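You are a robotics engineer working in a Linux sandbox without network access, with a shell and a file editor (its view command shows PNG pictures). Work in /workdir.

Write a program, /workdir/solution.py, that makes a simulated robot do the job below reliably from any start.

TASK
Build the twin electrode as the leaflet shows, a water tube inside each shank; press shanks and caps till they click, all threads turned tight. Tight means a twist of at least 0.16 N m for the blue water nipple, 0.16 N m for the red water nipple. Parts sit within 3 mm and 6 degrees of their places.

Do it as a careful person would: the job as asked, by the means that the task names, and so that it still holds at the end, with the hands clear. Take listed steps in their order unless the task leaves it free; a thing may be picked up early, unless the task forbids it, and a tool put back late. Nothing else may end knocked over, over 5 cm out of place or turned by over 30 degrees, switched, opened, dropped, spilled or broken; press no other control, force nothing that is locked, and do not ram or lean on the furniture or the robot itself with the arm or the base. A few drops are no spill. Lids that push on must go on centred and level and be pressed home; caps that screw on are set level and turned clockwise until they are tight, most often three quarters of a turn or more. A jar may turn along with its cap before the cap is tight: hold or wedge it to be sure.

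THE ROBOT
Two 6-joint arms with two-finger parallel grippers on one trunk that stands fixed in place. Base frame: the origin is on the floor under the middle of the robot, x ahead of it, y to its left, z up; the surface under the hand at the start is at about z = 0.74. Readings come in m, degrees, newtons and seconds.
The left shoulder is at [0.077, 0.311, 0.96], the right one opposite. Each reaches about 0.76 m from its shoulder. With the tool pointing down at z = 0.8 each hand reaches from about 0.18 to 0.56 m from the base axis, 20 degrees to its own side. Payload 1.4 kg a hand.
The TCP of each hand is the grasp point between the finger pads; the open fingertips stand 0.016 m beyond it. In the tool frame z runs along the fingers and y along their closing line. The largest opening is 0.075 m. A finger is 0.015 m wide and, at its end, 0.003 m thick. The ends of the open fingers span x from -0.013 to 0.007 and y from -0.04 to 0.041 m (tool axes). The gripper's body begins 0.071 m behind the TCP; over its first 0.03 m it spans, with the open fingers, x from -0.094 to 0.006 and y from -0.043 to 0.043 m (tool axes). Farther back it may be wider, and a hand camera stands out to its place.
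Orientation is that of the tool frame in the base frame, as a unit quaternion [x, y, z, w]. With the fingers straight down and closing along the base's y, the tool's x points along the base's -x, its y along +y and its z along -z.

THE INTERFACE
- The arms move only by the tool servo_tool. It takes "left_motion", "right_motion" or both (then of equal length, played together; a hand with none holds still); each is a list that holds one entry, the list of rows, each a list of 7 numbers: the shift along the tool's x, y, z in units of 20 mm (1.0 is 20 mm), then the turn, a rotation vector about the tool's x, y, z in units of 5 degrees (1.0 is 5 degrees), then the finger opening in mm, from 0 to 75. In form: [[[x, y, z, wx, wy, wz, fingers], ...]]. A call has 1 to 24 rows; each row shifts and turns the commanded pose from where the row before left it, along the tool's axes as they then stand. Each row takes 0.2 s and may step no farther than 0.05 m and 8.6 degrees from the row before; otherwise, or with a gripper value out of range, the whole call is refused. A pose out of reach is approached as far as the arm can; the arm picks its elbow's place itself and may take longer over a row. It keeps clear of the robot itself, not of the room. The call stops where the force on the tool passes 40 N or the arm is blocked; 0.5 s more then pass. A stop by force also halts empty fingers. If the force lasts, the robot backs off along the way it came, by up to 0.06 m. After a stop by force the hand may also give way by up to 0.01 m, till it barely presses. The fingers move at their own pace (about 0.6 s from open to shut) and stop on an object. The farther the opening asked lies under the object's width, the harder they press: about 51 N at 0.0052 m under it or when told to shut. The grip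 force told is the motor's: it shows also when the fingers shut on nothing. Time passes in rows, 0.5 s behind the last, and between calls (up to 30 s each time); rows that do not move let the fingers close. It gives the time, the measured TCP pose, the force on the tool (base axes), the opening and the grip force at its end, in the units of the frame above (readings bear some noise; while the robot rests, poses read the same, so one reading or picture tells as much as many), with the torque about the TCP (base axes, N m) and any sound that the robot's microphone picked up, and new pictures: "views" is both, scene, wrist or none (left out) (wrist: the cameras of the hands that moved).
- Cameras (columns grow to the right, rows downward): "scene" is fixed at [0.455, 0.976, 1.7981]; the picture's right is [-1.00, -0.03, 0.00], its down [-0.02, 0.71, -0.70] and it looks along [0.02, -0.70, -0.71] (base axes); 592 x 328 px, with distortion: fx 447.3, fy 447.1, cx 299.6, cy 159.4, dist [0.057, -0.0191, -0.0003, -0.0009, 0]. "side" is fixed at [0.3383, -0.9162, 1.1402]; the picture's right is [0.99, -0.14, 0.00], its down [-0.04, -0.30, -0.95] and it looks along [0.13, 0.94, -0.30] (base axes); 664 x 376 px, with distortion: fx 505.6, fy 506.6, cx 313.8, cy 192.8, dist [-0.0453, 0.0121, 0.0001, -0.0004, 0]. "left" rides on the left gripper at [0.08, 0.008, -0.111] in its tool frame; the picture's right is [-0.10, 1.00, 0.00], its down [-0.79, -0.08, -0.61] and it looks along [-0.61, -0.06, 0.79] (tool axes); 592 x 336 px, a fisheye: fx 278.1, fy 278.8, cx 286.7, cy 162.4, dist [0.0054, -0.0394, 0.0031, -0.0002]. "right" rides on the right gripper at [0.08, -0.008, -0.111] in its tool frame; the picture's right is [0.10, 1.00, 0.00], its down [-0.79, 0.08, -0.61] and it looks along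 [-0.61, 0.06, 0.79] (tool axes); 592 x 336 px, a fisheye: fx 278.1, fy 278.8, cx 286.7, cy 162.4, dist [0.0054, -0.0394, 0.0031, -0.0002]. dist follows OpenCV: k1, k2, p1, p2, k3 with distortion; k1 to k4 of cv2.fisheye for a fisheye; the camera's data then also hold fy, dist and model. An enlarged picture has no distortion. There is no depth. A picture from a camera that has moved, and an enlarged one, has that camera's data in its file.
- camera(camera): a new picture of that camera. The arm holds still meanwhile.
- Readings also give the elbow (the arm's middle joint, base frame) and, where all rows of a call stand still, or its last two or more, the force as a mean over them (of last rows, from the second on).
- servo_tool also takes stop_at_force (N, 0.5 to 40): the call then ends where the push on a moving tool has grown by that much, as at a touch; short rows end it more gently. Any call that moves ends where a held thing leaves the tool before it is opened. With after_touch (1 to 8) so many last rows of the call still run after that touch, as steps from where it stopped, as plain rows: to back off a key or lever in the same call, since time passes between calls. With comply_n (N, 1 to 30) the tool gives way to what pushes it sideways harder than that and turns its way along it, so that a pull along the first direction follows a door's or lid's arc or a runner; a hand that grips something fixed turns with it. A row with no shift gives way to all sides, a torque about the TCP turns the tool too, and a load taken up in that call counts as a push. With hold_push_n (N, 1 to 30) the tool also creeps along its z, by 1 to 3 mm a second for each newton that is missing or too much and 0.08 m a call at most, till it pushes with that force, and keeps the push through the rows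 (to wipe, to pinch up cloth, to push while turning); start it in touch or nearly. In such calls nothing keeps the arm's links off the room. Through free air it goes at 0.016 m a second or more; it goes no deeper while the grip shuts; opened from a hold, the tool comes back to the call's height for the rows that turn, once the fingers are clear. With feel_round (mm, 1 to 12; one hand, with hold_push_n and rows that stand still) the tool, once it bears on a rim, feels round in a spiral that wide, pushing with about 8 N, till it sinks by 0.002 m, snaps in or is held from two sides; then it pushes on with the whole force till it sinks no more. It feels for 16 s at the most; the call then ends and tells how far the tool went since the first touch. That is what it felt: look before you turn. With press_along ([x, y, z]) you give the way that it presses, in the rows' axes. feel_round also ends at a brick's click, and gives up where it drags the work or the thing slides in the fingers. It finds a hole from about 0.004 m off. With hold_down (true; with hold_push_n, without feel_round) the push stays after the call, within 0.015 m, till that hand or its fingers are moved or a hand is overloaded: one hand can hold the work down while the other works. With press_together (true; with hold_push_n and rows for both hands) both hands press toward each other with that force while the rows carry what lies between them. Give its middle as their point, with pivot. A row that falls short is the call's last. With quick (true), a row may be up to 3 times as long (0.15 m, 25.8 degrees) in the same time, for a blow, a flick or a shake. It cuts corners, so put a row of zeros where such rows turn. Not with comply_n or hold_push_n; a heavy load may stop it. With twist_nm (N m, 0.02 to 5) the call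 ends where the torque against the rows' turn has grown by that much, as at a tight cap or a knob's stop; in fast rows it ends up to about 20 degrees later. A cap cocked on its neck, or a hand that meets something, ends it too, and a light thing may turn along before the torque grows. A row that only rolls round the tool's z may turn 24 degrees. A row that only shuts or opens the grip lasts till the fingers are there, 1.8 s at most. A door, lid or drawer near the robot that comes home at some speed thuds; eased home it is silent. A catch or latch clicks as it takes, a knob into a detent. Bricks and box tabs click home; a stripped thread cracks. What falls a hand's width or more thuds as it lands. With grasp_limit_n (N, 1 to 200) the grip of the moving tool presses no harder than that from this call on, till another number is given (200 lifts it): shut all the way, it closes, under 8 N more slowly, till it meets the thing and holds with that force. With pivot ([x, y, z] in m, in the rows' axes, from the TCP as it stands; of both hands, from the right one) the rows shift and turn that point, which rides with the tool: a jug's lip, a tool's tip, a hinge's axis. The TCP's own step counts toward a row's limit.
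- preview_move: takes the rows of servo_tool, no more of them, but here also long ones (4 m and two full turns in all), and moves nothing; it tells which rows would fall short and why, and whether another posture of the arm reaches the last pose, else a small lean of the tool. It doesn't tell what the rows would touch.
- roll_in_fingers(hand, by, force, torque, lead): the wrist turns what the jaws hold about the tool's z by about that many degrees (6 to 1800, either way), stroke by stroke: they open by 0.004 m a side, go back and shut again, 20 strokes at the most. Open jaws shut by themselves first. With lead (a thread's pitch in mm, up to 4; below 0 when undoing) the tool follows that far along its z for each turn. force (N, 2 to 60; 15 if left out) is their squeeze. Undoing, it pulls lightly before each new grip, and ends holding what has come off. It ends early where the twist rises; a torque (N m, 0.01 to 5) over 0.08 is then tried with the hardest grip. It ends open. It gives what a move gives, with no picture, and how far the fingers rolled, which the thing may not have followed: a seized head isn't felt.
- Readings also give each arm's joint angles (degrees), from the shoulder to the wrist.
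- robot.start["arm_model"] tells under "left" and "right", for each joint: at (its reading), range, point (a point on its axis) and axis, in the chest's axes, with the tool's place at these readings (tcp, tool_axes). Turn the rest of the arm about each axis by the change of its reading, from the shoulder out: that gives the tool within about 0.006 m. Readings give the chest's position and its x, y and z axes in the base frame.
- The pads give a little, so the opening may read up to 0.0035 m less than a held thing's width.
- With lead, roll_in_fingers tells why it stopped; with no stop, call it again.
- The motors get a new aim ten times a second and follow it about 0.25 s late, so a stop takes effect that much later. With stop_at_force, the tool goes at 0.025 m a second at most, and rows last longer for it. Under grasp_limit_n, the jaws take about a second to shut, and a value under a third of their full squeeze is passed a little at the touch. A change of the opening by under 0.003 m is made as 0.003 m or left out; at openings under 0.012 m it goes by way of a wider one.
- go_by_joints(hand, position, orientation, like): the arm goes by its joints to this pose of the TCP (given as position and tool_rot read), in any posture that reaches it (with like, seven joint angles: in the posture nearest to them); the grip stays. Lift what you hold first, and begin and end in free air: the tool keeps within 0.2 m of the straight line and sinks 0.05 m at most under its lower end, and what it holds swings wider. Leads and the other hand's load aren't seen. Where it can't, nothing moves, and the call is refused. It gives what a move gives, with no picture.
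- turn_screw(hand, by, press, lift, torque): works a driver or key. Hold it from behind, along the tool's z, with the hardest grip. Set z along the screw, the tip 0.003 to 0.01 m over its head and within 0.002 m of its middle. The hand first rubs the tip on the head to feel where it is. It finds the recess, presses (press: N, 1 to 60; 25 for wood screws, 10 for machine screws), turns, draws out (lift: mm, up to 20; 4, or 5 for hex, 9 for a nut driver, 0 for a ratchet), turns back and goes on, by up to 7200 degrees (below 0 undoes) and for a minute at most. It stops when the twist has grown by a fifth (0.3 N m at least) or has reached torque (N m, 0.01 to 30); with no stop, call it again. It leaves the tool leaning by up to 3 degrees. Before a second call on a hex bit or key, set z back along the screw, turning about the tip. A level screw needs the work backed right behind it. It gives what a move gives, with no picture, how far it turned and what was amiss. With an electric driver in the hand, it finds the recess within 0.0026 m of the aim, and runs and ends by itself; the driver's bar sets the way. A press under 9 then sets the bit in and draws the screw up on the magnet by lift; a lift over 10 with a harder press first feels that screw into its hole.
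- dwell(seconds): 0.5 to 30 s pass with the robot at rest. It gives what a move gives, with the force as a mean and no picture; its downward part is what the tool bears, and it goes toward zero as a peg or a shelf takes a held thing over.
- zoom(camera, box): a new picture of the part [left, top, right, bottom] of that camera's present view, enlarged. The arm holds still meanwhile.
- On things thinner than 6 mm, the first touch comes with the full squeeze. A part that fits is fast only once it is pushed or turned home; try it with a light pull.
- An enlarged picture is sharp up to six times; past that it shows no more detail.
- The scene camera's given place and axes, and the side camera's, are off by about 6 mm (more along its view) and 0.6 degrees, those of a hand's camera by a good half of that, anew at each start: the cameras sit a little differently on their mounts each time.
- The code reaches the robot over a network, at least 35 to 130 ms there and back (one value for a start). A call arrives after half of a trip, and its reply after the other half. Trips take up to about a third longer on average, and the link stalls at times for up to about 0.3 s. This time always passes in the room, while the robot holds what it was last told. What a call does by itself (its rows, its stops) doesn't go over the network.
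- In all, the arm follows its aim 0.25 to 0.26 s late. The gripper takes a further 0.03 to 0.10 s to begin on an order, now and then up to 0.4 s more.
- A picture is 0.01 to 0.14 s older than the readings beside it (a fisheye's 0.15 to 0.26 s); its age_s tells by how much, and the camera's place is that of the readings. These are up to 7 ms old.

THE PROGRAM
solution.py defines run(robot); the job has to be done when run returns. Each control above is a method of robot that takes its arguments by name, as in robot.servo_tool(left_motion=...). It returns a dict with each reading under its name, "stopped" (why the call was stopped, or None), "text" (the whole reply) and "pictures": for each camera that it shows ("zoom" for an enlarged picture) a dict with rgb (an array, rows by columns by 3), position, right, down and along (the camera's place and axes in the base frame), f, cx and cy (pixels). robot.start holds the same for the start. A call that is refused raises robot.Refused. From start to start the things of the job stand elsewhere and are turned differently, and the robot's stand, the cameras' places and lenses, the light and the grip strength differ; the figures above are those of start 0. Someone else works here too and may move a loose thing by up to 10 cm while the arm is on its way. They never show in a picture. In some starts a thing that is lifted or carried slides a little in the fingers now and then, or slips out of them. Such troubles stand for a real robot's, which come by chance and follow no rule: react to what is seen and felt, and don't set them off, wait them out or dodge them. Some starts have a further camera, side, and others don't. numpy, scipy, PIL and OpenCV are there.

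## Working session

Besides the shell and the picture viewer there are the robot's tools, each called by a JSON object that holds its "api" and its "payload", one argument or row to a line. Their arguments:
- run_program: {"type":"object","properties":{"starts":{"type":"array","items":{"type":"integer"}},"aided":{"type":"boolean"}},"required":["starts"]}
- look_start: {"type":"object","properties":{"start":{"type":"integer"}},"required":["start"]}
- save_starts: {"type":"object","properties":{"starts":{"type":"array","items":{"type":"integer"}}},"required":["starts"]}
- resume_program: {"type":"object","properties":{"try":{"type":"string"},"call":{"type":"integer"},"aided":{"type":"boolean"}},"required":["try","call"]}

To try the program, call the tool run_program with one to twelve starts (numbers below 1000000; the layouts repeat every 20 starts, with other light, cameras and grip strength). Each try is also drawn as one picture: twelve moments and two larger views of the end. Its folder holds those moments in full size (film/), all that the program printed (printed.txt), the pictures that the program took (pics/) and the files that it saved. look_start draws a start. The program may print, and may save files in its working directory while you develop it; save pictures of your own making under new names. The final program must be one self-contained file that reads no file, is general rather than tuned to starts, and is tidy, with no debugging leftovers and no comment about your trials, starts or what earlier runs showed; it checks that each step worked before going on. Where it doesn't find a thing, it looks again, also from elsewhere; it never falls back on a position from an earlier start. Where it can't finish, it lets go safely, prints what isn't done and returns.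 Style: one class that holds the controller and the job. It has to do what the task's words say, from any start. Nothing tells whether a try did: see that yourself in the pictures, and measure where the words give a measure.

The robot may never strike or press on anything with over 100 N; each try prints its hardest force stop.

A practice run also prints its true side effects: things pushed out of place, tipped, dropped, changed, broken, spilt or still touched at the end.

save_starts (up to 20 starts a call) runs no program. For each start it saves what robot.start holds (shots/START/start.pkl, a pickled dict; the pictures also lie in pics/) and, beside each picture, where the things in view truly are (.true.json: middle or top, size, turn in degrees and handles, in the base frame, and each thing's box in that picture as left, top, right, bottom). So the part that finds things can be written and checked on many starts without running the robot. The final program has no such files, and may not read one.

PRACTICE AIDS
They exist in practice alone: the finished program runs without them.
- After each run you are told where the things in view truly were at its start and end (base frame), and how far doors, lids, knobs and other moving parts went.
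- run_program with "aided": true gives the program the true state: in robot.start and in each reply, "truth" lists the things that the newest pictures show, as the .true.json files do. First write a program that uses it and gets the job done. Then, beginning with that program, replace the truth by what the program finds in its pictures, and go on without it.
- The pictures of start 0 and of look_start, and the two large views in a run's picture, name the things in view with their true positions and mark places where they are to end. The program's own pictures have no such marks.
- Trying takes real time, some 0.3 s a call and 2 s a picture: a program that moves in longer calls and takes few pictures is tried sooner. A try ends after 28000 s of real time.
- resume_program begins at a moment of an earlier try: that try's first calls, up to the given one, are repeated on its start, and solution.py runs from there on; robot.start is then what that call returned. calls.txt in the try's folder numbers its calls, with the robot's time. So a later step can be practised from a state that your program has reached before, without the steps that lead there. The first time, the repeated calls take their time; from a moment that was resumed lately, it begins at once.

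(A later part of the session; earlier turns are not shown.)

```bash
cd /workdir; cat src/40_plan.py src/60_job.py src/90_run.py
```

```text
    # ------------------------------------------------------------------ choosing grips

    def upright(self, part, height):
        """A part's pose over its hole, with its lower end at a height."""
        return self.holder.pose @ pose((0, HOLES[part.hole], height))

    @staticmethod
    def hover(part):
        """The height from which a part is lowered into its place."""
        return max(part.gates[0], HOLDER_TOP) + 20

    def strain(self, arm, *tools):
        """A cost that rises as the joints near their ends at any of some poses, or of some arrays of poses."""
        slack = np.min([self.slack(arm, tool) for tool in tools], axis=0)
        return np.where(slack > 2, 20 / (np.abs(slack) + 1), np.inf)

    def crowding(self, room, tool, opening, least=1):
        """A cost that rises as the open hand, coming along its axis to a pose, nears an obstacle."""
        gap = self.clearance(room, tool, opening)
        if gap > least:
            gap = min(gap + 2, *(self.clearance(room, tool @ pose((0, 0, -back)), opening) for back in (18, APPROACH)))
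        return 8 / gap if gap > 1 else 16 - 8 * gap if gap > least else math.inf

    def holds_from(self, arm, part, tools, costs, tilts):
        """The holds within reach among tool poses whose TCP is on a part's axis, drawn back to clear the table."""
        rise = tools[:, 2]
        lowest = rise[:, 3] + 16 * rise[:, 2] - 6 * np.abs(rise[:, 0]) - (part.width / 2 + 5) * np.abs(rise[:, 1])
        depths = np.maximum(part.depth, (1.2 - lowest) / np.maximum(-rise[:, 2], 0.1))
        tools = tools.copy()
        tools[:, :3, 3] -= depths[:, None] * tools[:, :3, 2]
        costs = (costs + 0.3 * (depths - part.depth) + 5 * np.abs(rise[:, 1])
                 + self.strain(arm, tools, tools @ pose((0, 0, -APPROACH)), pose((0, 0, 15)) @ tools))
        usable = (costs < np.inf) & (depths < 15.5) & (rise[:, 2] < -0.5)
        return [Record(arm=arm, tool=tools[k], cost=costs[k], tilt=tilts[k], depth=depths[k])
                for k in np.flatnonzero(usable)]

    def square_holds(self, arm, part, place):
        """The holds that shut squarely on a part at a pose."""
        tilts = np.tile(TILTS, 24)
        tools = place @ pose((0, 0, part.hold)) @ euler('ZY', range(0, 360, 15), 180 - np.array(TILTS))
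        tools = tools @ pose((PAD, 0, 0))
        return self.holds_from(arm, part, tools, ((tilts - 18) / 50) ** 2, tilts)

    def rough_holds(self, arm, part):
        """The holds that are good enough to shift a part; the fingers may turn it as they shut."""
        axis, holds = part.pose[:3, 2], []
        turns = euler('ZYZ', bearing(axis) + np.arange(0, 360, 12), 180 - np.r_[-24, -12, 0, 10, 18:55:3],
                      (0, -15, 15, -30, 30, -45, 45, -65, 65, -90, 90))
        skews = np.arcsin(np.minimum(1, np.abs(turns[:, :3, 1] @ axis))) / RAD
        most = 25 if abs(axis[2]) > 0.9 else 60 if part.length > 60 else 90
        ends = {part.length - 16: 1.5, 10: 1.5, part.length - 3: 4} if part.kind == 'shank' else {}
        for height, cost in {part.hold: 0, **ends}.items():
            costs = np.where(skews <= most, np.minimum(skews / 15, 4), np.inf) + cost
            holds += self.holds_from(arm, part, pose(apply(part.pose, (0, 0, height))) @ turns, costs, skews)
        return holds

    def best_hold(self, part, place, holds):
        """The cheapest of some holds once the surroundings are counted in, with the opening that suits them."""
        rooms = {name: self.obstacles(arm, [part]) for name, arm in self.arms.items()}
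        best = Record(total=math.inf)
        for hold in sorted(holds, key=lambda hold: hold.cost):
            if hold.cost + 2.5 > best.total:
                break
            if self.clearance(rooms[hold.arm.name], hold.tool, part.width + 6) < 1:
                continue
            skin = apply(inverse(hold.tool) @ place, part.shape.skin)
            for opening in np.minimum(part.width + np.array([6, 11, 18, 30, 45]), 75):
                play = min(self.distance(self.hand_shape(opening), skin + (0, 0, back)) for back in (0, 10))
                if play > 2:
                    total = hold.cost + 12 / min(play, 9) + self.crowding(rooms[hold.arm.name], hold.tool, opening)
                    if total < best.total:
                        best, hold.total, hold.opening = hold, total, opening
                    if total == math.inf or play > 8:
                        break
        return best

    def watching(self, arm, part, tools, moments):
        """The best tool pose for the other hand's camera, with its cost.

        It keeps clear of an arm at some tool poses and sees a part's foot at moments, which are (tool, part) poses.
        """
        other, held = self.other(arm), moments[0][0]
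        room, things = self.obstacles(other, [part]), [thing for thing in self.things() if thing is not part]
        room.balls = np.vstack([self.arm_balls(arm, self.angles_for(arm, tool)) for tool in (held, *tools)])
        feet = [self.upright(part, max(place[2, 3], HOLDER_TOP + 5)) for _, place in moments]
        target = np.mean([apply(foot, (0, 0, 8)) for foot in feet], axis=0)
        first, options = unit(target - self.camera_pose(arm.name, held)[:3, 3]), []
        for turn, dip, distance in itertools.product(range(-105, 106, 15), (48, 61, 74), (220, 270, 330, 400, 480, 570)):
            tool = self.viewpoint(other, target, self.outward(other, target) + turn, dip, distance, 20)
            eye = self.camera_pose(other.name, tool)[:3, 3]
            aside = abs(unit((target - eye)[:2]) @ unit(held[:2, 1]))
            cost = distance / 150 + 3 * (unit(target - eye) @ first) ** 2 + 8 * (1 - aside) ** 2
            options.append((cost + self.strain(other, tool), tool, eye))
        best, rim = Record(cost=22.0, tool=None), turned((-4, 14), (4, 14), (12, 14), (22, 14), sides=8)
        for cost, tool, eye in sorted(options, key=lambda option: option[0]):
            for (held, _), foot in zip(moments, feet):
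                if cost < best.cost:
                    hand, balls = Record(shape=self.hand_shape(part.width), pose=held), self.arm_balls(arm, self.angles_for(arm, held))
                    cost += 14 / len(feet) * (1 - self.in_sight(eye, apply(foot, rim), [hand], balls[:6], things).mean())
            if cost < best.cost and self.clearance(room, tool, 75, arm=other) > 25:
                best = Record(cost=cost, tool=tool)
        return best

    def setting(self, arm, part, in_hand, watched=False):
        """The best way to set in a part that is held like this: its cost, the part's turn and the watcher's pose."""
        room, turns = self.obstacles(arm, [part]), np.arange(0, 360, 10)
        heights = self.hover(part), *np.add(part.gates, 3), part.seat if 'cap' in part.kind else part.release
        tools = np.array([self.upright(part, height) @ euler('ZY', turns, [0]) @ inverse(in_hand) for height in heights])
        costs, best = self.strain(arm, *tools, tools[-1] @ pose((0, 0, -APPROACH))), Record(cost=math.inf)
        for k in np.argsort(costs):
            if costs[k] + 0.5 >= best.cost:
                break
            cost = costs[k] + max(self.crowding(room, tool, part.width + 10, 1 - 4 * watched) for tool in tools[:, k])
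            if cost < best.cost:
                moments = [(tool, tool @ in_hand) for tool in tools[1:-1, k]]
                watcher = self.watching(arm, part, tools[:, k], moments) if watched else Record(cost=0.0, tool=None)
                if cost + max(watcher.cost - 2.5, 0) < best.cost:
                    best = Record(cost=cost + max(watcher.cost - 2.5, 0), turn=turns[k], watcher=watcher)
        return best

    def useful_holds(self, part, place, known):
        """The holds of a part at a pose with which it can also be set in; known keeps the costs of setting in."""
        holds = [hold for arm in self.arms.values() for hold in self.square_holds(arm, part, place)]
        for hold in holds:
            key = hold.arm.name, hold.tilt, round(hold.depth / 2)
            if key not in known:
                known[key] = self.setting(hold.arm, part, inverse(hold.tool) @ place).cost
            hold.cost += known[key]
        return [hold for hold in holds if hold.cost < math.inf]

    def free_spots(self, part):
        """Places before the holder where a part can lie in any direction, each with a cost."""
        room = self.obstacles(self.arms['left'], [part])
        spots = apply(self.holder.pose, list(itertools.product(range(-240, -79, 32), range(-360, 361, 40), [0])))
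        gaps = [np.linalg.norm(spot[:2] - room.points[:, :2], axis=1).min() - part.length / 2 for spot in spots]
        return [(spot, 20 / (gap - 15)) for spot, gap in zip(spots, gaps) if gap > 20 and spot[0] > 220]

    @staticmethod
    def squared(tool, part):
        """How a part lies in the hand once the fingers have shut on it at a pose, centred it and turned it square."""
        held = inverse(tool) @ part.pose
        axis = held[:3, 2]
        point = apply(held, (0, 0, np.clip(-held[:3, 3] @ axis, 0, part.length)))
        if abs(axis[1]) > 0.8 and part.length < 60:
            point, goal = apply(held, part.shape.centre), np.array([0, np.sign(axis[1]), 0])
        else:
            goal = unit(axis * (1, 0, 1))
        return about(point, (0, -point[1], 0), unit(np.cross(axis, goal)) * math.acos(min(axis @ goal, 1)) / RAD) @ held

    def ways_to_lay(self, part, in_hand):
        """Tool poses that bring a held part down over the origin, each with a cost and the tilt that the part takes."""
        tools = [leaning((0, 0, 0), 0, tilt) for tilt in range(-30, 51, 2)]
        for rest in {tilt for tilt in part.tilts + part.fallen if tilt in (0, 90, 93)}:
            options = []
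            for tool in tools:
                place = tool @ in_hand
                miss = abs(math.acos(np.clip(place[2, 2], -1, 1)) / RAD - rest)
                lowest = apply(place, part.shape.skin)[:, 2].min()
                drop = max(0, lowest + 1 - apply(tool, self.hand_shape(part.width + 14).skin)[:, 2].min())
                cost = miss / 8 + drop / 2 + (tool[0, 2] - 0.2) ** 2 + 3 * (rest not in part.tilts[:1])
                if miss < (45 if rest else 15):
                    options.append((cost, pose((*-apply(place, part.shape.centre)[:2], drop - lowest)) @ tool, rest))
            yield from sorted(options, key=lambda option: option[0])[:1]

    def better_place(self, arm, part, in_hand, known):
        """The tool pose at which to lay down a held part so that it can then be taken and set in, or None."""
        options, spots = [], self.free_spots(part)
        for (cost, laid, tilt), (spot, crowded), turn in itertools.product(self.ways_to_lay(part, in_hand), spots,
                                                                           range(-180, 180, 30)):
            tool = pose(spot, (0, 0, turn)) @ laid
            cost += crowded + np.linalg.norm(spot - part.pose[:3, 3]) / 250
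            cost += self.strain(arm, tool, tool @ pose((0, 0, -APPROACH)))
            if cost < math.inf:
                place = self.resting_pose(part, spot, bearing((tool @ in_hand)[:3, 2]), tilt)
                onward = min((option.cost for option in self.useful_holds(part, place, known)), default=20)
                options.append((cost + onward, tool, place))
        room, best, found = self.obstacles(arm, [part]), math.inf, None
        for cost, tool, place in sorted(options, key=lambda option: option[0])[:150]:
            cost += self.crowding(room, tool, part.width + 16) if cost + 3 < best else math.inf
            if cost + 2 < best:
                onward = self.best_hold(part, place, self.useful_holds(part, place, known))
                cost += min(onward.total - onward.cost, 10) if onward.total < math.inf else 10
                best, found = (cost, tool) if cost < best else (best, found)
        return found

    def plan(self, part):
        """How to take a part: a hold, which is direct if the part can go straight in with it."""
        hold = self.best_hold(part, part.pose, self.useful_holds(part, part.pose, {}))
        hold.direct = True
        if hold.total > 14 and (part.tilts or hold.total == math.inf):
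            holds = [hold for arm in self.arms.values() for hold in self.rough_holds(arm, part)]
            rough = self.best_hold(part, part.pose, holds)
            if rough.total < hold.total - 4 - 6 * part.moves:
                hold, rough.direct = rough, False
        return hold

    @staticmethod
    def awkwardness(room, part, place):
        """A cost that rises where a part lies far from both shoulders or close to something."""
        point = apply(place, (0, 0, part.hold))
        reach = min(np.linalg.norm((point - shoulder)[:2]) for shoulder in SHOULDERS.values())
        gap = np.linalg.norm((room.points - point)[:, :2], axis=1).min() - part.width / 2
        return max(0, reach - 620) / 2 + 300 / (max(gap, 0) + 12)

    def shifts(self, part):
        """The pushes that better a part's place: where the fingertips start, their way, the new pose and a cost."""
        room, centre = self.obstacles(self.arms['left'], [part]), apply(part.pose, part.shape.centre)
        least = min(self.gap(room, part.shape, pose((0, 0, 3)) @ part.pose), 2) - 2
        heights = (part.length / 2,) + (6, part.length - 6) * int(part.length > 30)
        for height, direction in itertools.product(heights, ring(1, 0, sides=24)):
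            point, way = apply(part.pose, (0, 0, height)), 45 * direction
            skin = apply(part.pose, part.shape.skin) - point
            lead = -(skin @ direction)[np.abs(np.cross(skin, direction)[:, 2]) < 8].min()
            turn = np.cross(point - centre, way)[2] / ((part.length / 3.5) ** 2 + (point - centre) @ (point - centre))
            midway, place = (about(point, share * way, (0, 0, share * turn / RAD)) @ part.pose for share in (0.3, 1))
            cost = self.awkwardness(room, part, place) - self.awkwardness(room, part, part.pose)
            free = min(self.gap(room, part.shape, pose((0, 0, 3)) @ at) for at in (midway, place)) > least
            if lead < 24 and cost < -1.5 and free:
                yield (point - (lead + 13) * direction) * (1, 1, 0), way + 8 * direction, place, cost

    def best_push(self, part):
        """The best stroke of the shut fingers that shifts a part to where it is easier to grip.

        The fingers should neither push with their slanted edge nor hang over the part.
        """
        turns = euler('ZYZ', range(0, 360, 12), 180 - np.array([-24, 0, 20, 35, 44, 50, 54, 58]), range(-75, 76, 25))
        turns[:, :3, 3] = turns[:, :3, 2] * (-11, -11, -16) + np.outer(np.abs(turns[:, 2, :2]) @ (6, 3), (0, 0, 1))
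        options = []
        for (start, way, place, cost), level, arm in itertools.product(self.shifts(part), (3, 6, 9, 14.5), self.arms.values()):
            tools, slants = pose(start + (0, 0, level)) @ turns, np.minimum(unit(way) @ turns[:, :3, (0, 2)], 0)
            costs = cost + level / 4 + 12 * (slants ** 2).sum(axis=1)
            costs += self.strain(arm, tools, pose(STEP_UP) @ tools @ pose((0, 0, -APPROACH)), pose(way) @ tools)
            options += [Record(arm=arm, tool=pose(STEP_UP) @ tools[k], cost=costs[k], way=way, place=place, opening=0.0)
                        for k in np.flatnonzero((costs < math.inf) & (level < part.width - 5))]
        rooms = {name: (self.obstacles(arm), self.obstacles(arm, [part])) for name, arm in self.arms.items()}
        best = Record(total=math.inf)
        for push in sorted(options, key=lambda push: push.cost)[:40000]:
            if push.cost + 1.5 > best.total:
                break
            (before, after), low = rooms[push.arm.name], pose(-STEP_UP) @ push.tool
            gap = self.clearance(before, low, 0)
            if gap > 2 and push.cost + 10 / gap < best.total and self.crowding(before, push.tool, 0) < 2:
                gap = min(gap, *(self.clearance(after, pose(share * push.way) @ low, 0) for share in (0.3, 0.6, 1)))
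                push.total = push.cost + 10 / gap if gap > 2 else math.inf
                best = min(best, push, key=lambda push: push.total)
        if best.total == math.inf:
            raise RuntimeError(f'the {part.name} can be neither gripped nor pushed where it lies')
        return best


    # ------------------------------------------------------------------ the job

    def survey(self):
        """Learns where the arms, the cameras and all things truly are."""
        for arm in self.arms.values():
            self.rest(arm)
        self.find_holder()
        sighted = {name: self.sight_holder(name, 10) for name in self.cameras if name not in HANDS}
        for arm in self.arms.values():
            self.calibrate_arm(arm)
        if not sighted['scene']:
            self.sight_holder('scene', 40)
        self.find_leaflet(self.look('scene', self.holder.pose[:3, 3], 1000))
        if self.leaflet.pose is None:
            self.find_leaflet(self.near_view(apply(self.holder.pose, [(120, 0, 0)]), 260))
            for arm in self.arms.values():
                self.rest(arm)
        self.mark_unseen()
        for x, y in itertools.product((-160, 110), (-390, -130, 130, 390)):
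            self.learn(self.look('scene', apply(self.holder.pose, (x, y, 0)), 150))
        self.seek(self.blocks + self.parts, 18)

    def stands(self, part):
        """Looks, from up to three sides, whether a part stands in its place."""
        height, views = np.clip(part.pose[2, 3], part.seat, part.rest), []
        part.pose = self.plumb(part, height)
        points = apply(part.pose, ring(part.width / 2 + 5, part.hold, sides=8))
        for height in (height, part.rest, part.seat):
            arm = self.watch_by_hand(points, 60, views, part, (50, 62, 74))
            camera = arm.name if arm else 'scene'
            views.append(Record(pose=self.camera_pose(camera)))
            if self.standing_height(part, [camera], height) < math.inf:
                return True
        return False

    def advance(self, part):
        """Takes the next step with a part, which is loose, held, set in its place or home."""
        if part.state == 'loose':
            self.pick(part)
        elif part.state == 'held':
            self.place(next(arm for arm in self.arms.values() if arm.load is part), part)
        elif part.kind == 'nipple':
            self.confirm(part, self.screw(part))
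        elif self.seated(part) and (part.rest == part.seat or self.sound == 'snap'):
            part.state, part.pose = 'home', self.plumb(part, part.seat)
        else:
            arm, cameras = self.regrip(part)
            self.fasten(arm, part, cameras)

    def pick(self, part):
        """Takes a loose part, or pushes it if it can not be gripped where it lies."""
        self.locate(part)
        hold = self.plan(part)
        if hold.total < math.inf:
            self.take(part, hold)
        else:
            self.shove(part, self.best_push(part))

    def place(self, arm, part):
        """Sets in the held part. A cap that is held steeply enough is pressed home at once."""
        cameras = self.set_in(arm, part)
        part.state = 'set'
        if -arm.pose[2, 2] > {'dust cap': 0.5, 'cap': 0.8}.get(part.kind, 1):
            return self.fasten(arm, part, cameras)
        self.let_go(arm)
        if part.rest == part.seat:
            self.confirm(part, cameras)
        elif self.standing_height(part, cameras, part.rest) == math.inf:
            raise RuntimeError(f'the {part.name} does not stand in its place')

    def fasten(self, arm, part, cameras):
        self.press_home(arm, part, cameras)
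        self.let_go(arm)
        self.confirm(part, cameras)

    def confirm(self, part, cameras):
        """Makes sure that a part, now let go, sits on its seat and that nothing has come loose."""
        if self.standing_height(part, cameras, part.seat) == math.inf or not self.seated(part):
            raise RuntimeError(f'the {part.name} is not on its seat')
        part.state, part.pose = 'home', part.pose if part.kind == 'tube' else self.plumb(part, part.seat)

    def recover(self, part, again):
        """Frees the hands after a mishap and finds out what became of a part; again tells that it is not the first."""
        for arm in [arm for arm in self.arms.values() if arm.opening == 0]:
            self.relax(arm)
            if part.state == 'held' and arm.load and self.gripping(arm, part):
                if np.linalg.norm(self.off_centre(part, part.gates[0])) < 15:
                    self.glide(arm, pose((0, 0, max(0, self.hover(part) - part.pose[2, 3]))) @ arm.pose, 5)
                return self.lay_down(arm, part) if again else None
            self.let_go(arm)
        if part.state != 'loose':
            lost_at, part.state = part.pose[:3, 3], 'set'
            if not self.stands(part):
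                part.state, part.pose = 'loose', None
                self.mark_unseen(lost_at * (1, 1, 0))
                self.seek([part], 20)

    def mount(self, part):
        """Brings a part home, and starts over from where things stand if something goes wrong."""
        mishaps, clear, self.sound = [], True, None
        for _ in range(24):
            try:
                if not clear:
                    self.recover(part, mishaps[-2:] == ['held', 'held'])
                clear = True
                self.advance(part)
            except (RuntimeError, self.robot.Refused) as mishap:
                print(f'Trying again: {mishap}')
                mishaps.append(part.state)
                clear = False
            if part.state == 'home':
                return
            if len(mishaps) > 7:
                break
        raise RuntimeError(f'the {part.name} could not be mounted')

    def withdraw(self):
        """Lays down what a hand still holds and takes both hands clear."""
        for arm in self.arms.values():
            for step in ('lay down', 'open', 'rest'):
                try:
                    if step == 'lay down' and arm.load and arm.load.state == 'held' and self.gripping(arm, arm.load):
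                        self.recover(arm.load, True)
                    elif step == 'open' and arm.opening == 0:
                        self.let_go(arm)
                    elif step == 'rest':
                        self.rest(arm)
                except (RuntimeError, self.robot.Refused) as mishap:
                    print(f'While withdrawing: {mishap}')

    def build(self):
        try:
            self.survey()
            for part in self.parts:
                self.mount(part)
        except (RuntimeError, self.robot.Refused) as mishap:
            print(f'Stopped: {mishap}')
        self.withdraw()
        missing = [part.name for part in self.parts if part.state != 'home']
        print('Not done: ' + ', '.join(missing) if missing else 'The twin electrode is built.')

def run(robot):
    TwinElectrode(robot).build()
```

```bash
cd /workdir; cat src/50_handle.py; cat dev/debug.py dev/tail_run.py dev/build.py
```

```text
    # ------------------------------------------------------------------ taking and laying down

    def approach(self, part, hold):
        """Brings the fingers to a loose part, after a last look at it. Returns the tool pose to which they went."""
        arm, before = hold.arm, part.pose
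        arm.opening = hold.opening
        self.travel(arm, hold.tool @ pose((0, 0, -APPROACH)))
        self.grip(arm, hold.opening)
        view = self.look(arm.name, apply(part.pose, part.shape.centre), part.shape.radius + 22)
        in_view = self.shown(view, apply(part.pose, part.shape.skin)).mean() > 0.6
        if in_view and self.fit_resting(part, [view], 8)[0] < 0.37 + 0.012 * np.linalg.norm(part.moved[:3]):
            raise RuntimeError(f'the {part.name} is not where it was seen')
        point = (0, 0, apply(inverse(before), hold.tool[:3, 3])[2])
        tool = pose(apply(part.pose, point) - apply(before, point)) @ hold.tool
        self.close_in(arm, tool)
        return tool

    def shove(self, part, push):
        """Sets the shut fingers down beside a part and shifts it along the table."""
        arm, tool = push.arm, self.approach(part, push)
        self.forget(part)
        part.pose = push.place
        self.note_find(part, part.pose, 0.3)
        back = push.way - 8 * unit(push.way)
        for shift in (-STEP_UP, push.way - STEP_UP, back - STEP_UP, back):
            self.glide(arm, pose(shift) @ tool, 3)
        self.glide(arm, arm.pose @ pose((0, 0, -APPROACH)), 8)

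    def drag(self, arm, part):
        """Slides a part that is gripped too weakly for lifting along the table, to where it is easier to grip."""
        room, tool = self.obstacles(arm, [part]), pose((0, 0, 2)) @ arm.pose

        def cost(way):
            gap = min(self.clearance(room, pose(share * way + (0, 0, 8)) @ tool, part.width + 14, part)
                      for share in (0.3, 0.6, 1))
            return 100 * (gap < 5) + self.awkwardness(room, part, pose(way) @ part.pose) + self.strain(arm, pose(way) @ tool)

        self.glide(arm, pose(min(turned((0, 0), (0, 35), (0, 70), sides=24), key=cost)) @ tool, 3)
        self.note_find(part, part.pose, 0.3)
        self.let_go(arm, 14)

    def take(self, part, hold):
        """Grips a loose part and lifts it clear. If the grip does not serve to set it in, it is put elsewhere."""
        arm = hold.arm
        self.approach(part, hold)
        self.close_on(arm, part, 30)
        self.forget(part)
        if arm.width < 0.65 * part.width or part.length > 60 and arm.width > part.width + 9:
            return self.drag(arm, part)
        lift = 15 if part.tilts else 26
        part.state, part.tilts, part.fallen = 'held', part.tilts + part.fallen, ()
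        self.glide(arm, pose((0, 0, lift)) @ arm.pose, 5)
        if not (hold.direct and self.gripping_well(arm, part)):
            self.lay_down(arm, part)

    def close_in(self, arm, tool):
        """Takes the open fingers the last of the way, along their axis."""
        self.settle_free(arm, tool @ pose((0, 0, -14)))
        self.glide(arm, tool, 4)
        if np.linalg.norm((tool - arm.pose)[:3, 3]) > 2.5:
            self.settle(arm, tool, 2, 2)

    def close_on(self, arm, part, force):
        """Shuts the fingers on a part, which may shift as they do, and reckons how it then lies in the hand."""
        arm.opening = 0
        if self.send(arm, [arm.aim] * 2, grasp_limit_n=force):
            self.grip(arm, 0)
        if not self.gripping(arm, part):
            raise RuntimeError(f'the fingers missed the {part.name}')
        part.in_hand, arm.load = self.squared(arm.pose, part), part

    @staticmethod
    def gripping(arm, part):
        return arm.opening == 0 and arm.width > part.width * 0.45

    def gripping_well(self, arm, part):
        """Whether the fingers have shut on the place that is meant for them."""
        return self.gripping(arm, part) and -4.5 < arm.width - part.width < 2.5

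    def let_go(self, arm, play=10):
        """Opens the fingers a little and draws them back."""
        part, arm.load = arm.load, None
        self.grip(arm, max(arm.width, part.width if part else 0) + play)
        self.glide(arm, arm.pose @ pose((0, 0, -APPROACH)), 8)

    def lay_down(self, arm, part):
        """Puts the held part on the table, at a place from which it can well be taken again."""
        tool = self.better_place(arm, part, part.in_hand, {})
        if tool is None:
            raise RuntimeError(f'there is no place to lay down the {part.name}')
        self.travel(arm, pose((0, 0, 20)) @ tool)
        self.settle(arm, pose((0, 0, 6)) @ tool, 1.5, 2)
        self.glide(arm, pose((0, 0, -2)) @ tool, 2)
        part.state, part.moves = 'loose', part.moves + 1
        self.note_find(part, part.pose, 0.3)
        self.let_go(arm, 14)

    # ------------------------------------------------------------------ setting in

    def plumb(self, part, height=None):
        """A part's pose set upright over its hole, at a height or at its present one, and with its present turn."""
        place = self.upright(part, part.pose[2, 3] if height is None else height)[:3, 3]
        return pose(place, (0, 0, bearing(part.pose[:3, 0])))

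    def base_of(self, part):
        """The mounted part that a part goes onto, or None if it goes into the holder."""
        kind = {'dust cap': 'nipple', 'shank': 'tube', 'sleeve': 'shank', 'cap': 'shank'}.get(part.kind)
        return next((other for other in self.parts if other.kind == kind and other.hole == part.hole), None)

    def watch(self, arm, watcher):
        """Posts the other hand where it sees an arm's work. Returns the cameras that are to watch."""
        other, cameras = self.other(arm), [arm.name]
        if watcher.tool is not None:
            other.opening = 75.0
            self.travel(other, watcher.tool)
            self.grip(other, 75)
            cameras.append(other.name)
        return cameras + [name for name in self.cameras if name not in HANDS and watcher.cost > 10]

    def fixtures(self, part):
        """The things that stand fast while a part is worked on."""
        return [self.holder] + [other for other in self.parts
                                if other.state == 'home' and other.kind != 'tube' and other is not part]

    def views_of(self, part, cameras):
        """Pictures of a part over its hole. The holder in them shows where the cameras and their hands truly are."""
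        above, spot = max(0, part.pose[2, 3] - HOLDER_TOP), part.pose[:3, 3]
        middle = apply(part.pose, (0, 0, part.length / 4)) - (0, 0, 0.3 * above)
        views = [self.look(name, middle, 62 + 0.25 * above) for name in cameras]
        for view in views:
            if self.best_fit([self.loosen(view, 2.5, 0.7)], [view], self.fixtures(part), 7)[0] > 0.5 and view.camera in HANDS:
                shift = apply(view.pose @ inverse(view.guess), spot) - spot
                self.arms[view.camera].bias += shift
                for hand in [each.hands[HANDS.index(view.camera)] for each in views]:
                    hand.pose = pose(shift) @ hand.pose
        self.read(self.reply)
        return views

    def measure(self, part, views, reach, play=1.5):
        """Fits a part, what it goes onto and the holder to views from several sides. Returns how well the part fits.

        play is how far the part may be to the side of where it is thought to be.
        """
        views, base = [Record(**vars(view)) for view in views], self.base_of(part)
        tubes = [base] if base and base.kind == 'tube' else []
        loose = [self.loosen(part, (play, play, 2), (2.5 * play, 2.5 * play, part.spin)), *views]
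        loose += [self.loosen(tube, 0.5, (1, 1, 0.01)) for tube in tubes]
        return np.sort(self.best_fit(loose, views, [part, *tubes, *self.fixtures(part)], reach))[-2:].mean()

    def search_fingers(self, arm, part, views):
        """Looks for a part at all places to which it may have slid or turned between the fingers."""
        options = []
        for x, z, turn in itertools.product(range(-12, 13, 6), range(-12, 13, 6), range(-30, 31, 15)):
            part.pose = arm.pose @ about((0, 0, part.depth), (x, 0, z), (0, turn, 0)) @ part.in_hand
            shares = self.refine([self.loosen(part, 2.5, (6, 6, part.spin))], views, [part], (14, 8, 4, 2))[:, 0]
            options.append(((shares - 0.3) @ [len(self.edges(view, part)[0]) ** 0.5 for view in views], part.pose))
        part.pose = max(options, key=lambda option: option[0])[1]

    def measure_held(self, arm, part, cameras, reach):
        """Learns how a part truly lies in the hand."""
        if not self.gripping(arm, part):
            raise RuntimeError(f'the {part.name} slipped out')
        views = self.views_of(part, cameras)
        fits = [(self.measure(part, views, reach), part.pose)]
        if fits[0][0] < 0.62:
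            self.search_fingers(arm, part, views)
            fits.append((self.measure(part, views, 2) - 0.05, part.pose))
        share, place = max(fits, key=lambda fit: fit[0])
        if share > 0.48:
            part.in_hand = inverse(arm.pose) @ place
        part.pose = arm.pose @ part.in_hand
        if share <= 0.48:
            raise RuntimeError(f'the {part.name} is not made out in the hand')

    def standing_height(self, part, cameras, height):
        """How far a part, expected at a height, stands above its seat; infinity if it is not seen in its place."""
        part.pose = self.plumb(part, height)
        share = self.measure(part, self.views_of(part, cameras), 6, 0.3 if len(cameras) == 1 else 1.0)
        if share > 0.48 and part.seat - 2.5 < part.pose[2, 3] < part.rest + 5:
            return part.pose[2, 3] - part.seat
        part.pose = self.plumb(part, height)
        return math.inf

    def off_centre(self, part, gate):
        """How far a part's axis misses, at a height, the middle of what it has to pass there."""
        base = self.base_of(part)
        middle = apply(base.pose, (0, 0, base.length)) if gate > HOLDER_TOP else self.upright(part, gate)[:3, 3]
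        foot, axis = part.pose[:3, 3], part.pose[:3, 2]
        return (foot + axis * (gate - foot[2]) / axis[2] - middle) * (1, 1, 0)

    def bring_over(self, arm, part):
        """Holds a part over its place and measures it there. Returns its turn and the cameras that watch."""
        for _ in range(3):
            setting = self.setting(arm, part, part.in_hand, True)
            if setting.cost == math.inf:
                break
            hover = self.upright(part, self.hover(part)) @ pose(turn=(0, 0, setting.turn)) @ inverse(part.in_hand)
            self.travel(arm, hover)
            self.settle(arm, hover, 2, 3)
            cameras, planned = self.watch(arm, setting.watcher), part.in_hand
            self.measure_held(arm, part, cameras, 8)
            slid = inverse(planned) @ part.in_hand
            if np.linalg.norm(apply(slid, (0, 0, part.hold)) - (0, 0, part.hold)) < 6 and slid[2, 2] > math.cos(6 * RAD):
                return setting.turn, cameras
        raise RuntimeError(f'the {part.name} can not be set in as it is held')

    def set_in(self, arm, part):
        """Lowers the held part into its place, watched by both hands' cameras. Returns the cameras that watch."""
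        def tool_for(height, gate):
            offset = part.pose[:3, 3] - self.off_centre(part, gate) - part.pose[:3, 2] * (part.pose[2, 3] - gate)
            return pose((*offset[:2], height), turn_of(self.holder.pose) + (0, 0, turn)) @ inverse(part.in_hand)

        def aim_at(gate):
            for _ in range(3):
                self.settle(arm, tool_for(gate + 3.5, gate), 0.7, 4)
                expected = part.pose[:3, 3]
                self.measure_held(arm, part, cameras, 2)
                if expected[2] > gate + 8.5:
                    raise RuntimeError(f'something holds up the {part.name}')
                if np.linalg.norm(part.pose[:3, 3] - expected) < 0.8:
                    return

        def enters(gate):
            inside = gate - min(2, 0.4 * (gate - part.rest))
            for attempt in range(5):
                if attempt and np.linalg.norm(self.off_centre(part, gate)) > 1:
                    self.glide(arm, tool_for(gate + 3.5, gate))
                self.settle(arm, tool_for(max(gate - 4.5 - attempt / 2, part.rest - 1.5), gate), tries=1, blocked=True)
                if part.pose[2, 3] < inside - 0.2:
                    break
            self.measure_held(arm, part, cameras, 3)
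            return part.pose[2, 3] < inside and np.linalg.norm(self.off_centre(part, gate)) < 3

        turn, cameras = self.bring_over(arm, part)
        for gate in part.gates:
            for _ in range(5):
                aim_at(gate)
                if enters(gate):
                    break
            else:
                raise RuntimeError(f'the {part.name} does not go in')
        self.settle(arm, tool_for(part.release - 1.5, part.gates[-1]), tries=2, blocked=True)
        return cameras

    def come_to(self, arm, part, tool, opening):
        """Brings the open fingers round a part that stands in its place, after a look at the holder."""
        arm.opening = opening
        self.travel(arm, tool @ pose((0, 0, -APPROACH)))
        self.grip(arm, opening)
        self.views_of(part, [arm.name])
        self.close_in(arm, tool)

    def best_regrip(self, part):
        """The hold of a part that stands in its place with the fingers as upright as the reach allows."""
        place = self.plumb(part)
        holds = [hold for arm in self.arms.values() for hold in self.square_holds(arm, part, place)]
        for hold in holds:
            leans = [hold.tool @ pose(turn=(0, lean, 0)) for lean in (-5, 5)]
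            hold.cost += ((hold.tilt - 10) / 12) ** 2 + self.strain(hold.arm, pose((0, 0, -30)) @ hold.tool, *leans) / 2
        return self.best_hold(part, place, holds)

    def regrip(self, part):
        """Takes a part that stands in its place, to press it. Returns the arm and the cameras that watch."""
        place, hold = self.plumb(part), self.best_regrip(part)
        if hold.total == math.inf:
            raise RuntimeError(f'the {part.name} can not be gripped in its place')
        arm = hold.arm
        self.come_to(arm, part, hold.tool, hold.opening)
        self.settle(arm, hold.tool, 0.7, 3)
        self.grip(arm, 0, grasp_limit_n=30)
        if not self.gripping_well(arm, part):
            raise RuntimeError(f'the fingers missed the {part.name}')
        part.in_hand, arm.load = inverse(arm.pose) @ place, part
        return arm, self.watch(arm, self.watching(arm, part, [arm.pose @ pose((0, 0, -APPROACH))], [(arm.pose, place)]))

    def press(self, arm, part, force):
        """Sets the held part upright, pushes it straight down with a force and eases off."""
        tool = self.plumb(part) @ inverse(part.in_hand)
        self.settle(arm, tool, 0.8, 2, blocked=True)
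        self.send(arm, [self.aim_for(arm, tool, push) for push in np.linspace(0, force, 16)])
        self.relax(arm)

    def seated(self, part):
        """Whether a part, as it was last measured, is on its seat and nothing has been heard to come loose."""
        return abs(part.pose[2, 3] - part.seat) < {None: 1.4, 'snap': 2.3, 'pop': 0}[self.sound]

    def press_home(self, arm, part, cameras):
        """Presses the held part, harder each time, till it has clicked and sits on its seat."""
        self.grip(arm, 0, grasp_limit_n=200)
        self.measure_held(arm, part, cameras, 3)
        for force in (21, 26, 30):
            if part.pose[2, 3] > part.seat + 3:
                self.sound = None
            self.press(arm, part, force)
            self.measure_held(arm, part, cameras, 5)
            if self.seated(part) and (self.sound or force > 21):
                return
            if np.linalg.norm(self.off_centre(part, part.pose[2, 3] + 4)) > 4:
                break
        raise RuntimeError(f'the {part.name} does not go home')

    def stroke_for(self, part):
        """The arm and the longest run of tool poses with which a nipple can be turned clockwise."""
        best, headings = Record(merit=0), np.arange(180, -180, -7.5)
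        for arm, tilt in itertools.product(self.arms.values(), (10, 18, 26, 34, 42, 50)):
            turns = euler('ZY', headings + self.outward(arm, part.pose[:3, 3]), [180 - tilt])
            height = HOLDER_TOP + 3 + 6 * math.cos(tilt * RAD) + 8.2 * math.sin(tilt * RAD)
            tools = pose(self.upright(part, height)[:3, 3]) @ turns @ pose((PAD, 0, -part.depth))
            room = self.obstacles(arm, [part])
            slacks = np.minimum(self.slack(arm, tools), self.slack(arm, tools @ pose((0, 0, -APPROACH))) + 3)
            free = [slack > 6 and self.clearance(room, pose((0, 0, 2)) @ tool, part.width + 10) > 4
                    for slack, tool in zip(slacks, tools)]
            for usable, run in itertools.groupby(range(len(free)), free.__getitem__):
                run = list(run)[:22]
                if usable and len(run) * (70 - tilt) > best.merit:
                    best = Record(merit=len(run) * (70 - tilt), arm=arm, tools=tools[run])
        if not best.merit:
            raise RuntimeError(f'there is no room to turn the {part.name}')
        return best.arm, best.tools

    def stroke(self, arm, part, tools, force, push, pauses):
        """Turns a nipple through some tool poses and comes back open. Returns the most twist at a pause, in N m."""
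        arm.trim = arm.trim / 2
        self.settle(arm, tools[0], 1.5, 2)
        self.grip(arm, 0, grasp_limit_n=force)
        if not self.gripping_well(arm, part):
            raise RuntimeError(f'the fingers missed the {part.name}')
        back, twists = [self.aim_for(arm, tool) for tool in tools[::-1]], []
        for run in np.array_split([self.aim_for(arm, tool, push) for tool in tools[1:-1]] + back[:1], pauses):
            stop = self.send(arm, [*run, run[-1]])
            twists.append(arm.moment[2])
            if stop:
                break
        self.relax(arm)
        self.grip(arm, part.width + 10)
        reached = np.argmax([np.trace(inverse(aim) @ arm.aim) for aim in back])
        self.move(arm, self.between(arm.aim, back[reached], 10) + back[reached + 1:])
        return max(twists)

    def screw(self, part):
        """Turns a nipple down with a light grip, then on with a hard one until it twice withstands a firm twist."""
        arm, tools = self.stroke_for(part)
        self.rest(self.other(arm))
        self.come_to(arm, part, tools[0], part.width + 10)
        heights, twists = [], []
        while not heights or heights[-1] > (1.5 if twist > 0.14 else 0.3):
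            if len(heights) * len(tools) > 450 or heights[-3:] == [math.inf] * 3:
                raise RuntimeError(f'the {part.name} does not go down')
            twist = self.stroke(arm, part, tools, 20, 3, 1)
            heights.append(self.standing_height(part, [arm.name], part.pose[2, 3]))
        while sum(twist > (0.27 if len(twists) < 8 else 0.2) for twist in twists[-3:]) < 2:
            if len(twists) > 14:
                raise RuntimeError(f'the {part.name} does not get tight')
            twists.append(self.stroke(arm, part, tools[:7], 30 + 4 * len(twists), 0, len(tools[1:7])))
        self.let_go(arm)
        return [arm.name]

import pickle, time, traceback, os
np.set_printoptions(precision=1, suppress=True, linewidth=200)
def r1(x,n=1): return np.round(np.asarray(x,float),n).tolist()
def extra(rep): return [l for l in rep['text'].split('\n') if not l.startswith(('stops so far','left_','right_','chest','time','left joints','right joints'))]
class Spy:
    def __init__(s,robot,dbg): s._r=robot; s._d=dbg; s.start=robot.start; s.Refused=robot.Refused; s.n=0
    def __getattr__(s,name):
        f=getattr(s._r,name)
        def call(**k):
            r=f(**k); s.n+=1; d=s._d
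            if r.get('truth'): d.take_truth(r['truth'])
            d.calls.append((s.n,name,k,{a:b for a,b in r.items() if a not in('pictures','truth')}))
            if name!='zoom' and extra(r): d.note('  <',' | '.join(extra(r))[:200])
            return r
        return call
class Debug(TwinElectrode):
    def __init__(s,robot,saved=None):
        s.calls=[]; s.metas=[]; s.true={}; s.notes=[]; s.t0=time.time(); s.c0=time.process_time(); s.marks={}
        if saved:
            s.robot=Spy(robot,s); z=pickle.load(open(f'/workdir/runs/{saved[0]}/mark_{saved[1]}.pkl','rb')); s.robot.n=z.pop('n'); s.__dict__.update(z); s.hand_shapes={}
            s.holder.shape=s.holder_shape(); return
        super().__init__(Spy(robot,s))
        s.take_truth(robot.start.get('truth',[]))
    def mark(s,label):
        for c in s.cameras.values(): c.lens={**c.lens,'rgb':np.zeros((*c.lens['rgb'].shape[:2],0))}
        z={k:v for k,v in s.__dict__.items() if k not in('robot','calls','metas','notes','t0','c0','marks','hand_shapes','survey')}; z['n']=s.robot.n
        s.reply={k:v for k,v in s.reply.items() if k!='pictures'}; z['reply']=s.reply
        pickle.dump(z,open(f'mark_{s.robot.n}.pkl','wb'))
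    def take_truth(s,things):
        if isinstance(things,dict): things=things.get('things',[])
        for t in things:
            c=np.array(t['centre'])*1000-TABLE; L=t['size'][2]*1000
            T=pose(c,(0,0,t['yaw']))@pose(turn=(0,t.get('tilt',0),0))@pose((0,0,-L/2)); name=t['name']
            if name in('spatter sleeve','welding cap'):
                name="shank's "+name.replace('spatter ',''); ks=[k for k in s.true if k.endswith(name)]; d=[np.linalg.norm(s.true[k].c-c) for k in ks]
                if len(ks)<2 and (not ks or d[0]>20): name=('long ','short ')[len(ks)]+name
                else:
                    held=[a.load.name for a in s.arms.values() if a.load and a.load.name in ks] if hasattr(s,'arms') else []
                    name=ks[int(np.argmin(d))] if min(d)<20 or not held else held[0]
            s.true[name]=Record(pose=T,c=c,raw=t,n=s.robot.n if hasattr(s,'robot') else 0)
    def say(s,*a): print('[%d t%.0f]'%(s.robot.n,s.reply['time']),*a,flush=True); s.note(*a)
    def note(s,*a): s.notes.append('[%d t%.0f] '%(s.robot.n,s.reply['time'])+' '.join(str(x) for x in a))
    def view_of(s,name,picture):
        v=super().view_of(name,picture); v.n=s.robot.n
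        v.meta=dict(n=v.n,camera=name,f=v.f,centre=v.centre,pose=v.pose,angles=v.angles,given=s.given_pose(picture),tag=getattr(s,'tag',''),
            hands=[(s.arms[h].width,k.pose) for h,k in zip(HANDS,v.hands)],balls=v.balls,holder=s.holder.pose,
            parts={p.name:(p.state,p.pose) for p in s.parts},blocks=[b.pose for b in s.blocks],leaflet=s.leaflet.pose,true={k:(t.pose,t.n) for k,t in s.true.items()})
        s.metas.append(v.meta); return v
    def refine(s,loose,views,things,*a,**k):
        r=super().refine(loose,views,things,*a,**k)
        for v in views:
            if hasattr(v,'meta') and things[0].pose is not None: v.meta['fit']=(v.pose,{t.name:t.pose for t in things if hasattr(t,'name')})
        return r
    def frame(s):
        """truth -> robot frame, from the holder"""
        return getattr(s,'truth_frame',np.eye(4))
    def use_truth(s):
        ks=[k for k in s.true if k.endswith('block')]
        for b,k in zip(s.blocks,ks): b.pose=s.frame()@pose(s.true[k].c*(1,1,0),(0,0,s.true[k].raw['yaw']))
        for p in s.parts:
            if p.name in s.true and p.state=='loose': p.pose=s.frame()@s.true[p.name].pose
    def where(s,p,T=None):
        """a part's place over its hole"""
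        T=inverse(s.upright(p,0))@(p.pose if T is None else T); return '%s lean %s'%(r1(T[:3,3]),r1(T[:2,2]/RAD))
    def truly(s,p):
        t=s.true[p.name]; c=apply(inverse(s.upright(p,0))@s.frame(),t.c)-(0,0,p.length/2); return 'true %s tilt %s'%(r1(c,0),t.raw.get('tilt',0))
    def state(s):
        return dict(holder=s.holder.pose,offsets={h:a.offsets for h,a in s.arms.items()},errors={n:c.error for n,c in s.cameras.items()},mounts={n:c.mount for n,c in s.cameras.items()},
                    sightings=s.sightings,parts={p.name:(p.state,p.pose) for p in s.parts},blocks=[b.pose for b in s.blocks])
    def dump(s):
        pickle.dump(dict(calls=s.calls,metas=s.metas,state=s.state(),true={k:t.pose for k,t in s.true.items()}),open('log.pkl','wb')); open('notes.txt','w').write('\n'.join(s.notes)+'\n')
        print('real %.0f s, cpu %.0f s, sim %.0f s, calls %d, pics %d'%(time.time()-s.t0,time.process_time()-s.c0,s.reply['time'],s.robot.n,len(s.metas)))
SAVED=None
def run(robot):
    d=Test(robot,SAVED)
    try: d.main()
    except Exception: print(traceback.format_exc()[-700:]); d.note(traceback.format_exc())
    d.dump()
_print=print
class Verbose(Debug):
    def search_fingers(s,a,p,v):
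        s.note('  SEARCH'); super().search_fingers(a,p,v)
    def shove(s,p,u):
        s.note('  SHOVE',u.arm.name,r1(u.total),r1(u.way,0),r1(apply(u.tool,(0,0,16))),r1(u.tool[:3,2],2)); s.taking=True
        try: super().shove(p,u)
        finally: s.taking=False
    def measure(s,p,cams,*k):
        w=s.where(p); ok=super().measure(p,cams,*k); b=s.base_of(p); a=s.arms.get(cams[0].camera); sh=s.last_shares
        s.note('  m',w[:w.index('lean')],'->',s.where(p),'base '+s.where(b) if b and b.kind=='tube' else '',r1(sh*100,0),s.truly(p) if p.name in s.true and s.true[p.name].n>=s.robot.n-1 else '','b',r1(a.bias,0) if a else ''); return ok
    def best_fit(s,*a):
        s.last_shares=super().best_fit(*a); return s.last_shares
    def watching(s,*a):
        r=super().watching(*a); s.last_watch=r.cost; return r
    def regrip(s,p):
        a,c=super().regrip(p); s.note('  regrip',a.name,'width',r1(a.width),'watcher',r1(s.last_watch),c); return a,c
    def travel(s,a,T):
        super().travel(a,T); e=inverse(a.aim)@a.reading
        if np.linalg.norm(e[:3,3])>12 or np.linalg.norm(turn_of(e))>2.5: s.note('  AIM OFF',a.name,r1(e[:3,3]),r1(turn_of(e)))
    def refresh(s):
        for p,q in zip(s.parts,s.part_list()):
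            for k,v in q.__dict__.items():
                if k not in ('pose','state','support','name','hole','tilts','fallen','moves') or not hasattr(p,k): setattr(p,k,v)
    def close_on(s,a,p,f):
        super().close_on(a,p,f); s.note('  closed',a.name,'width',r1(a.width),'in hand',r1(p.in_hand[:3,3]),r1(p.in_hand[:3,2],2))
    def take(s,p,h):
        s.taking=True
        try: super().take(p,h)
        finally: s.taking=False
    def fit_resting(s,p,v,r):
        sh=super().fit_resting(p,v,r)
        if getattr(s,'taking',0): s.note('  last look',r1(sh,2),r1(p.moved))
        return sh
    def identify(s,p,v):
        r=super().identify(p,v); s.note('  identify',v[0].camera,r1(r,2),r1(apply(p.pose,p.shape.centre),0),r1(p.pose[:3,2],2)); return r
    def plan(s,p):
        h=super().plan(p); s.note('  plan',*((h.arm.name,'tilt',r1(h.tilt,0),'open',h.opening,'total',r1(h.total),'direct' if h.direct else 'ROUGH') if h.total<math.inf else ('NONE',))); return h
    def setting(s,a,p,ih,watched=False):
        r=super().setting(a,p,ih,watched)
        if watched and r.cost<math.inf: s.note('  setting',r1(r.cost),'watcher',r1(r.watcher.cost))
        return r
    def press(s,a,p,f):
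        r=super().press(a,p,f); s.note('  press',f,s.sound,'tilt',r1(math.acos(-a.pose[2,2])/RAD,0)); return r
    def stroke(s,a,p,t,f,*k):
        r=super().stroke(a,p,t,f,*k); s.note('  stroke',len(t),f,r1(r,2)); return r
    def survey(s):
        super().survey(); s.note('SURVEY',len(s.sightings),[len(s.cameras[h].tcps) for h in HANDS],'leaflet',s.leaflet.pose is not None,r1([t.support for t in s.blocks+s.parts]))
        G=[(s.true[p.name].c,apply(p.pose,p.shape.centre)) for p in s.parts if p.name in s.true and p.pose is not None and p.kind not in('sleeve','cap')]
        if len(G)>2:
            G=np.array(G); x=least_squares(lambda x:(apply(pose((x[0],x[1],0),(0,0,x[2])),G[:,0])-G[:,1])[:,:2].ravel(),np.zeros(3),loss='cauchy').x; s.truth_frame=pose((x[0],x[1],0),(0,0,x[2]))
    def advance(s,p):
        s.note('STEP',p.name,p.state); s.mark(p.name+' '+p.state); super().advance(p)
    def recover(s,p,again):
        s.note('RECOVER',p.name,p.state,again); super().recover(p,again); s.note('  recovered',p.state)
    def mount(s,p):
        if p.state!='home': super().mount(p)
    def build(s):
        global print
        print=lambda *a,**k:(_print('[%d]'%s.robot.n,*a,**k),s.note('PRINT',*a))
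        try: super().build()
        finally: print=_print
class Test(Verbose):
    def main(s):
        if SAVED: s.resume()
        else: s.build()
    def resume(s):
        s.refresh(); s.survey=lambda:None; s.build()
"""python3 dev/build.py [tail]  -> solution.py (with a dev tail) or the final text"""
import sys,glob
def text(tail=None):
    s=''.join(open(f).read() for f in sorted(glob.glob('/workdir/src/*.py')))
    if tail: s+='\n\n'+open('/workdir/dev/debug.py').read()+'\n\n'+open(f'/workdir/dev/tail_{tail}.py').read()
    return s
if __name__=='__main__':
    s=text(sys.argv[1] if len(sys.argv)>1 else None); compile(s,'solution.py','exec'); open('/workdir/solution.py','w').write(s); print(len(s.splitlines()),'lines')
```

```bash
cd /workdir; python3 dev/build.py run
```

```text
2159 lines
```

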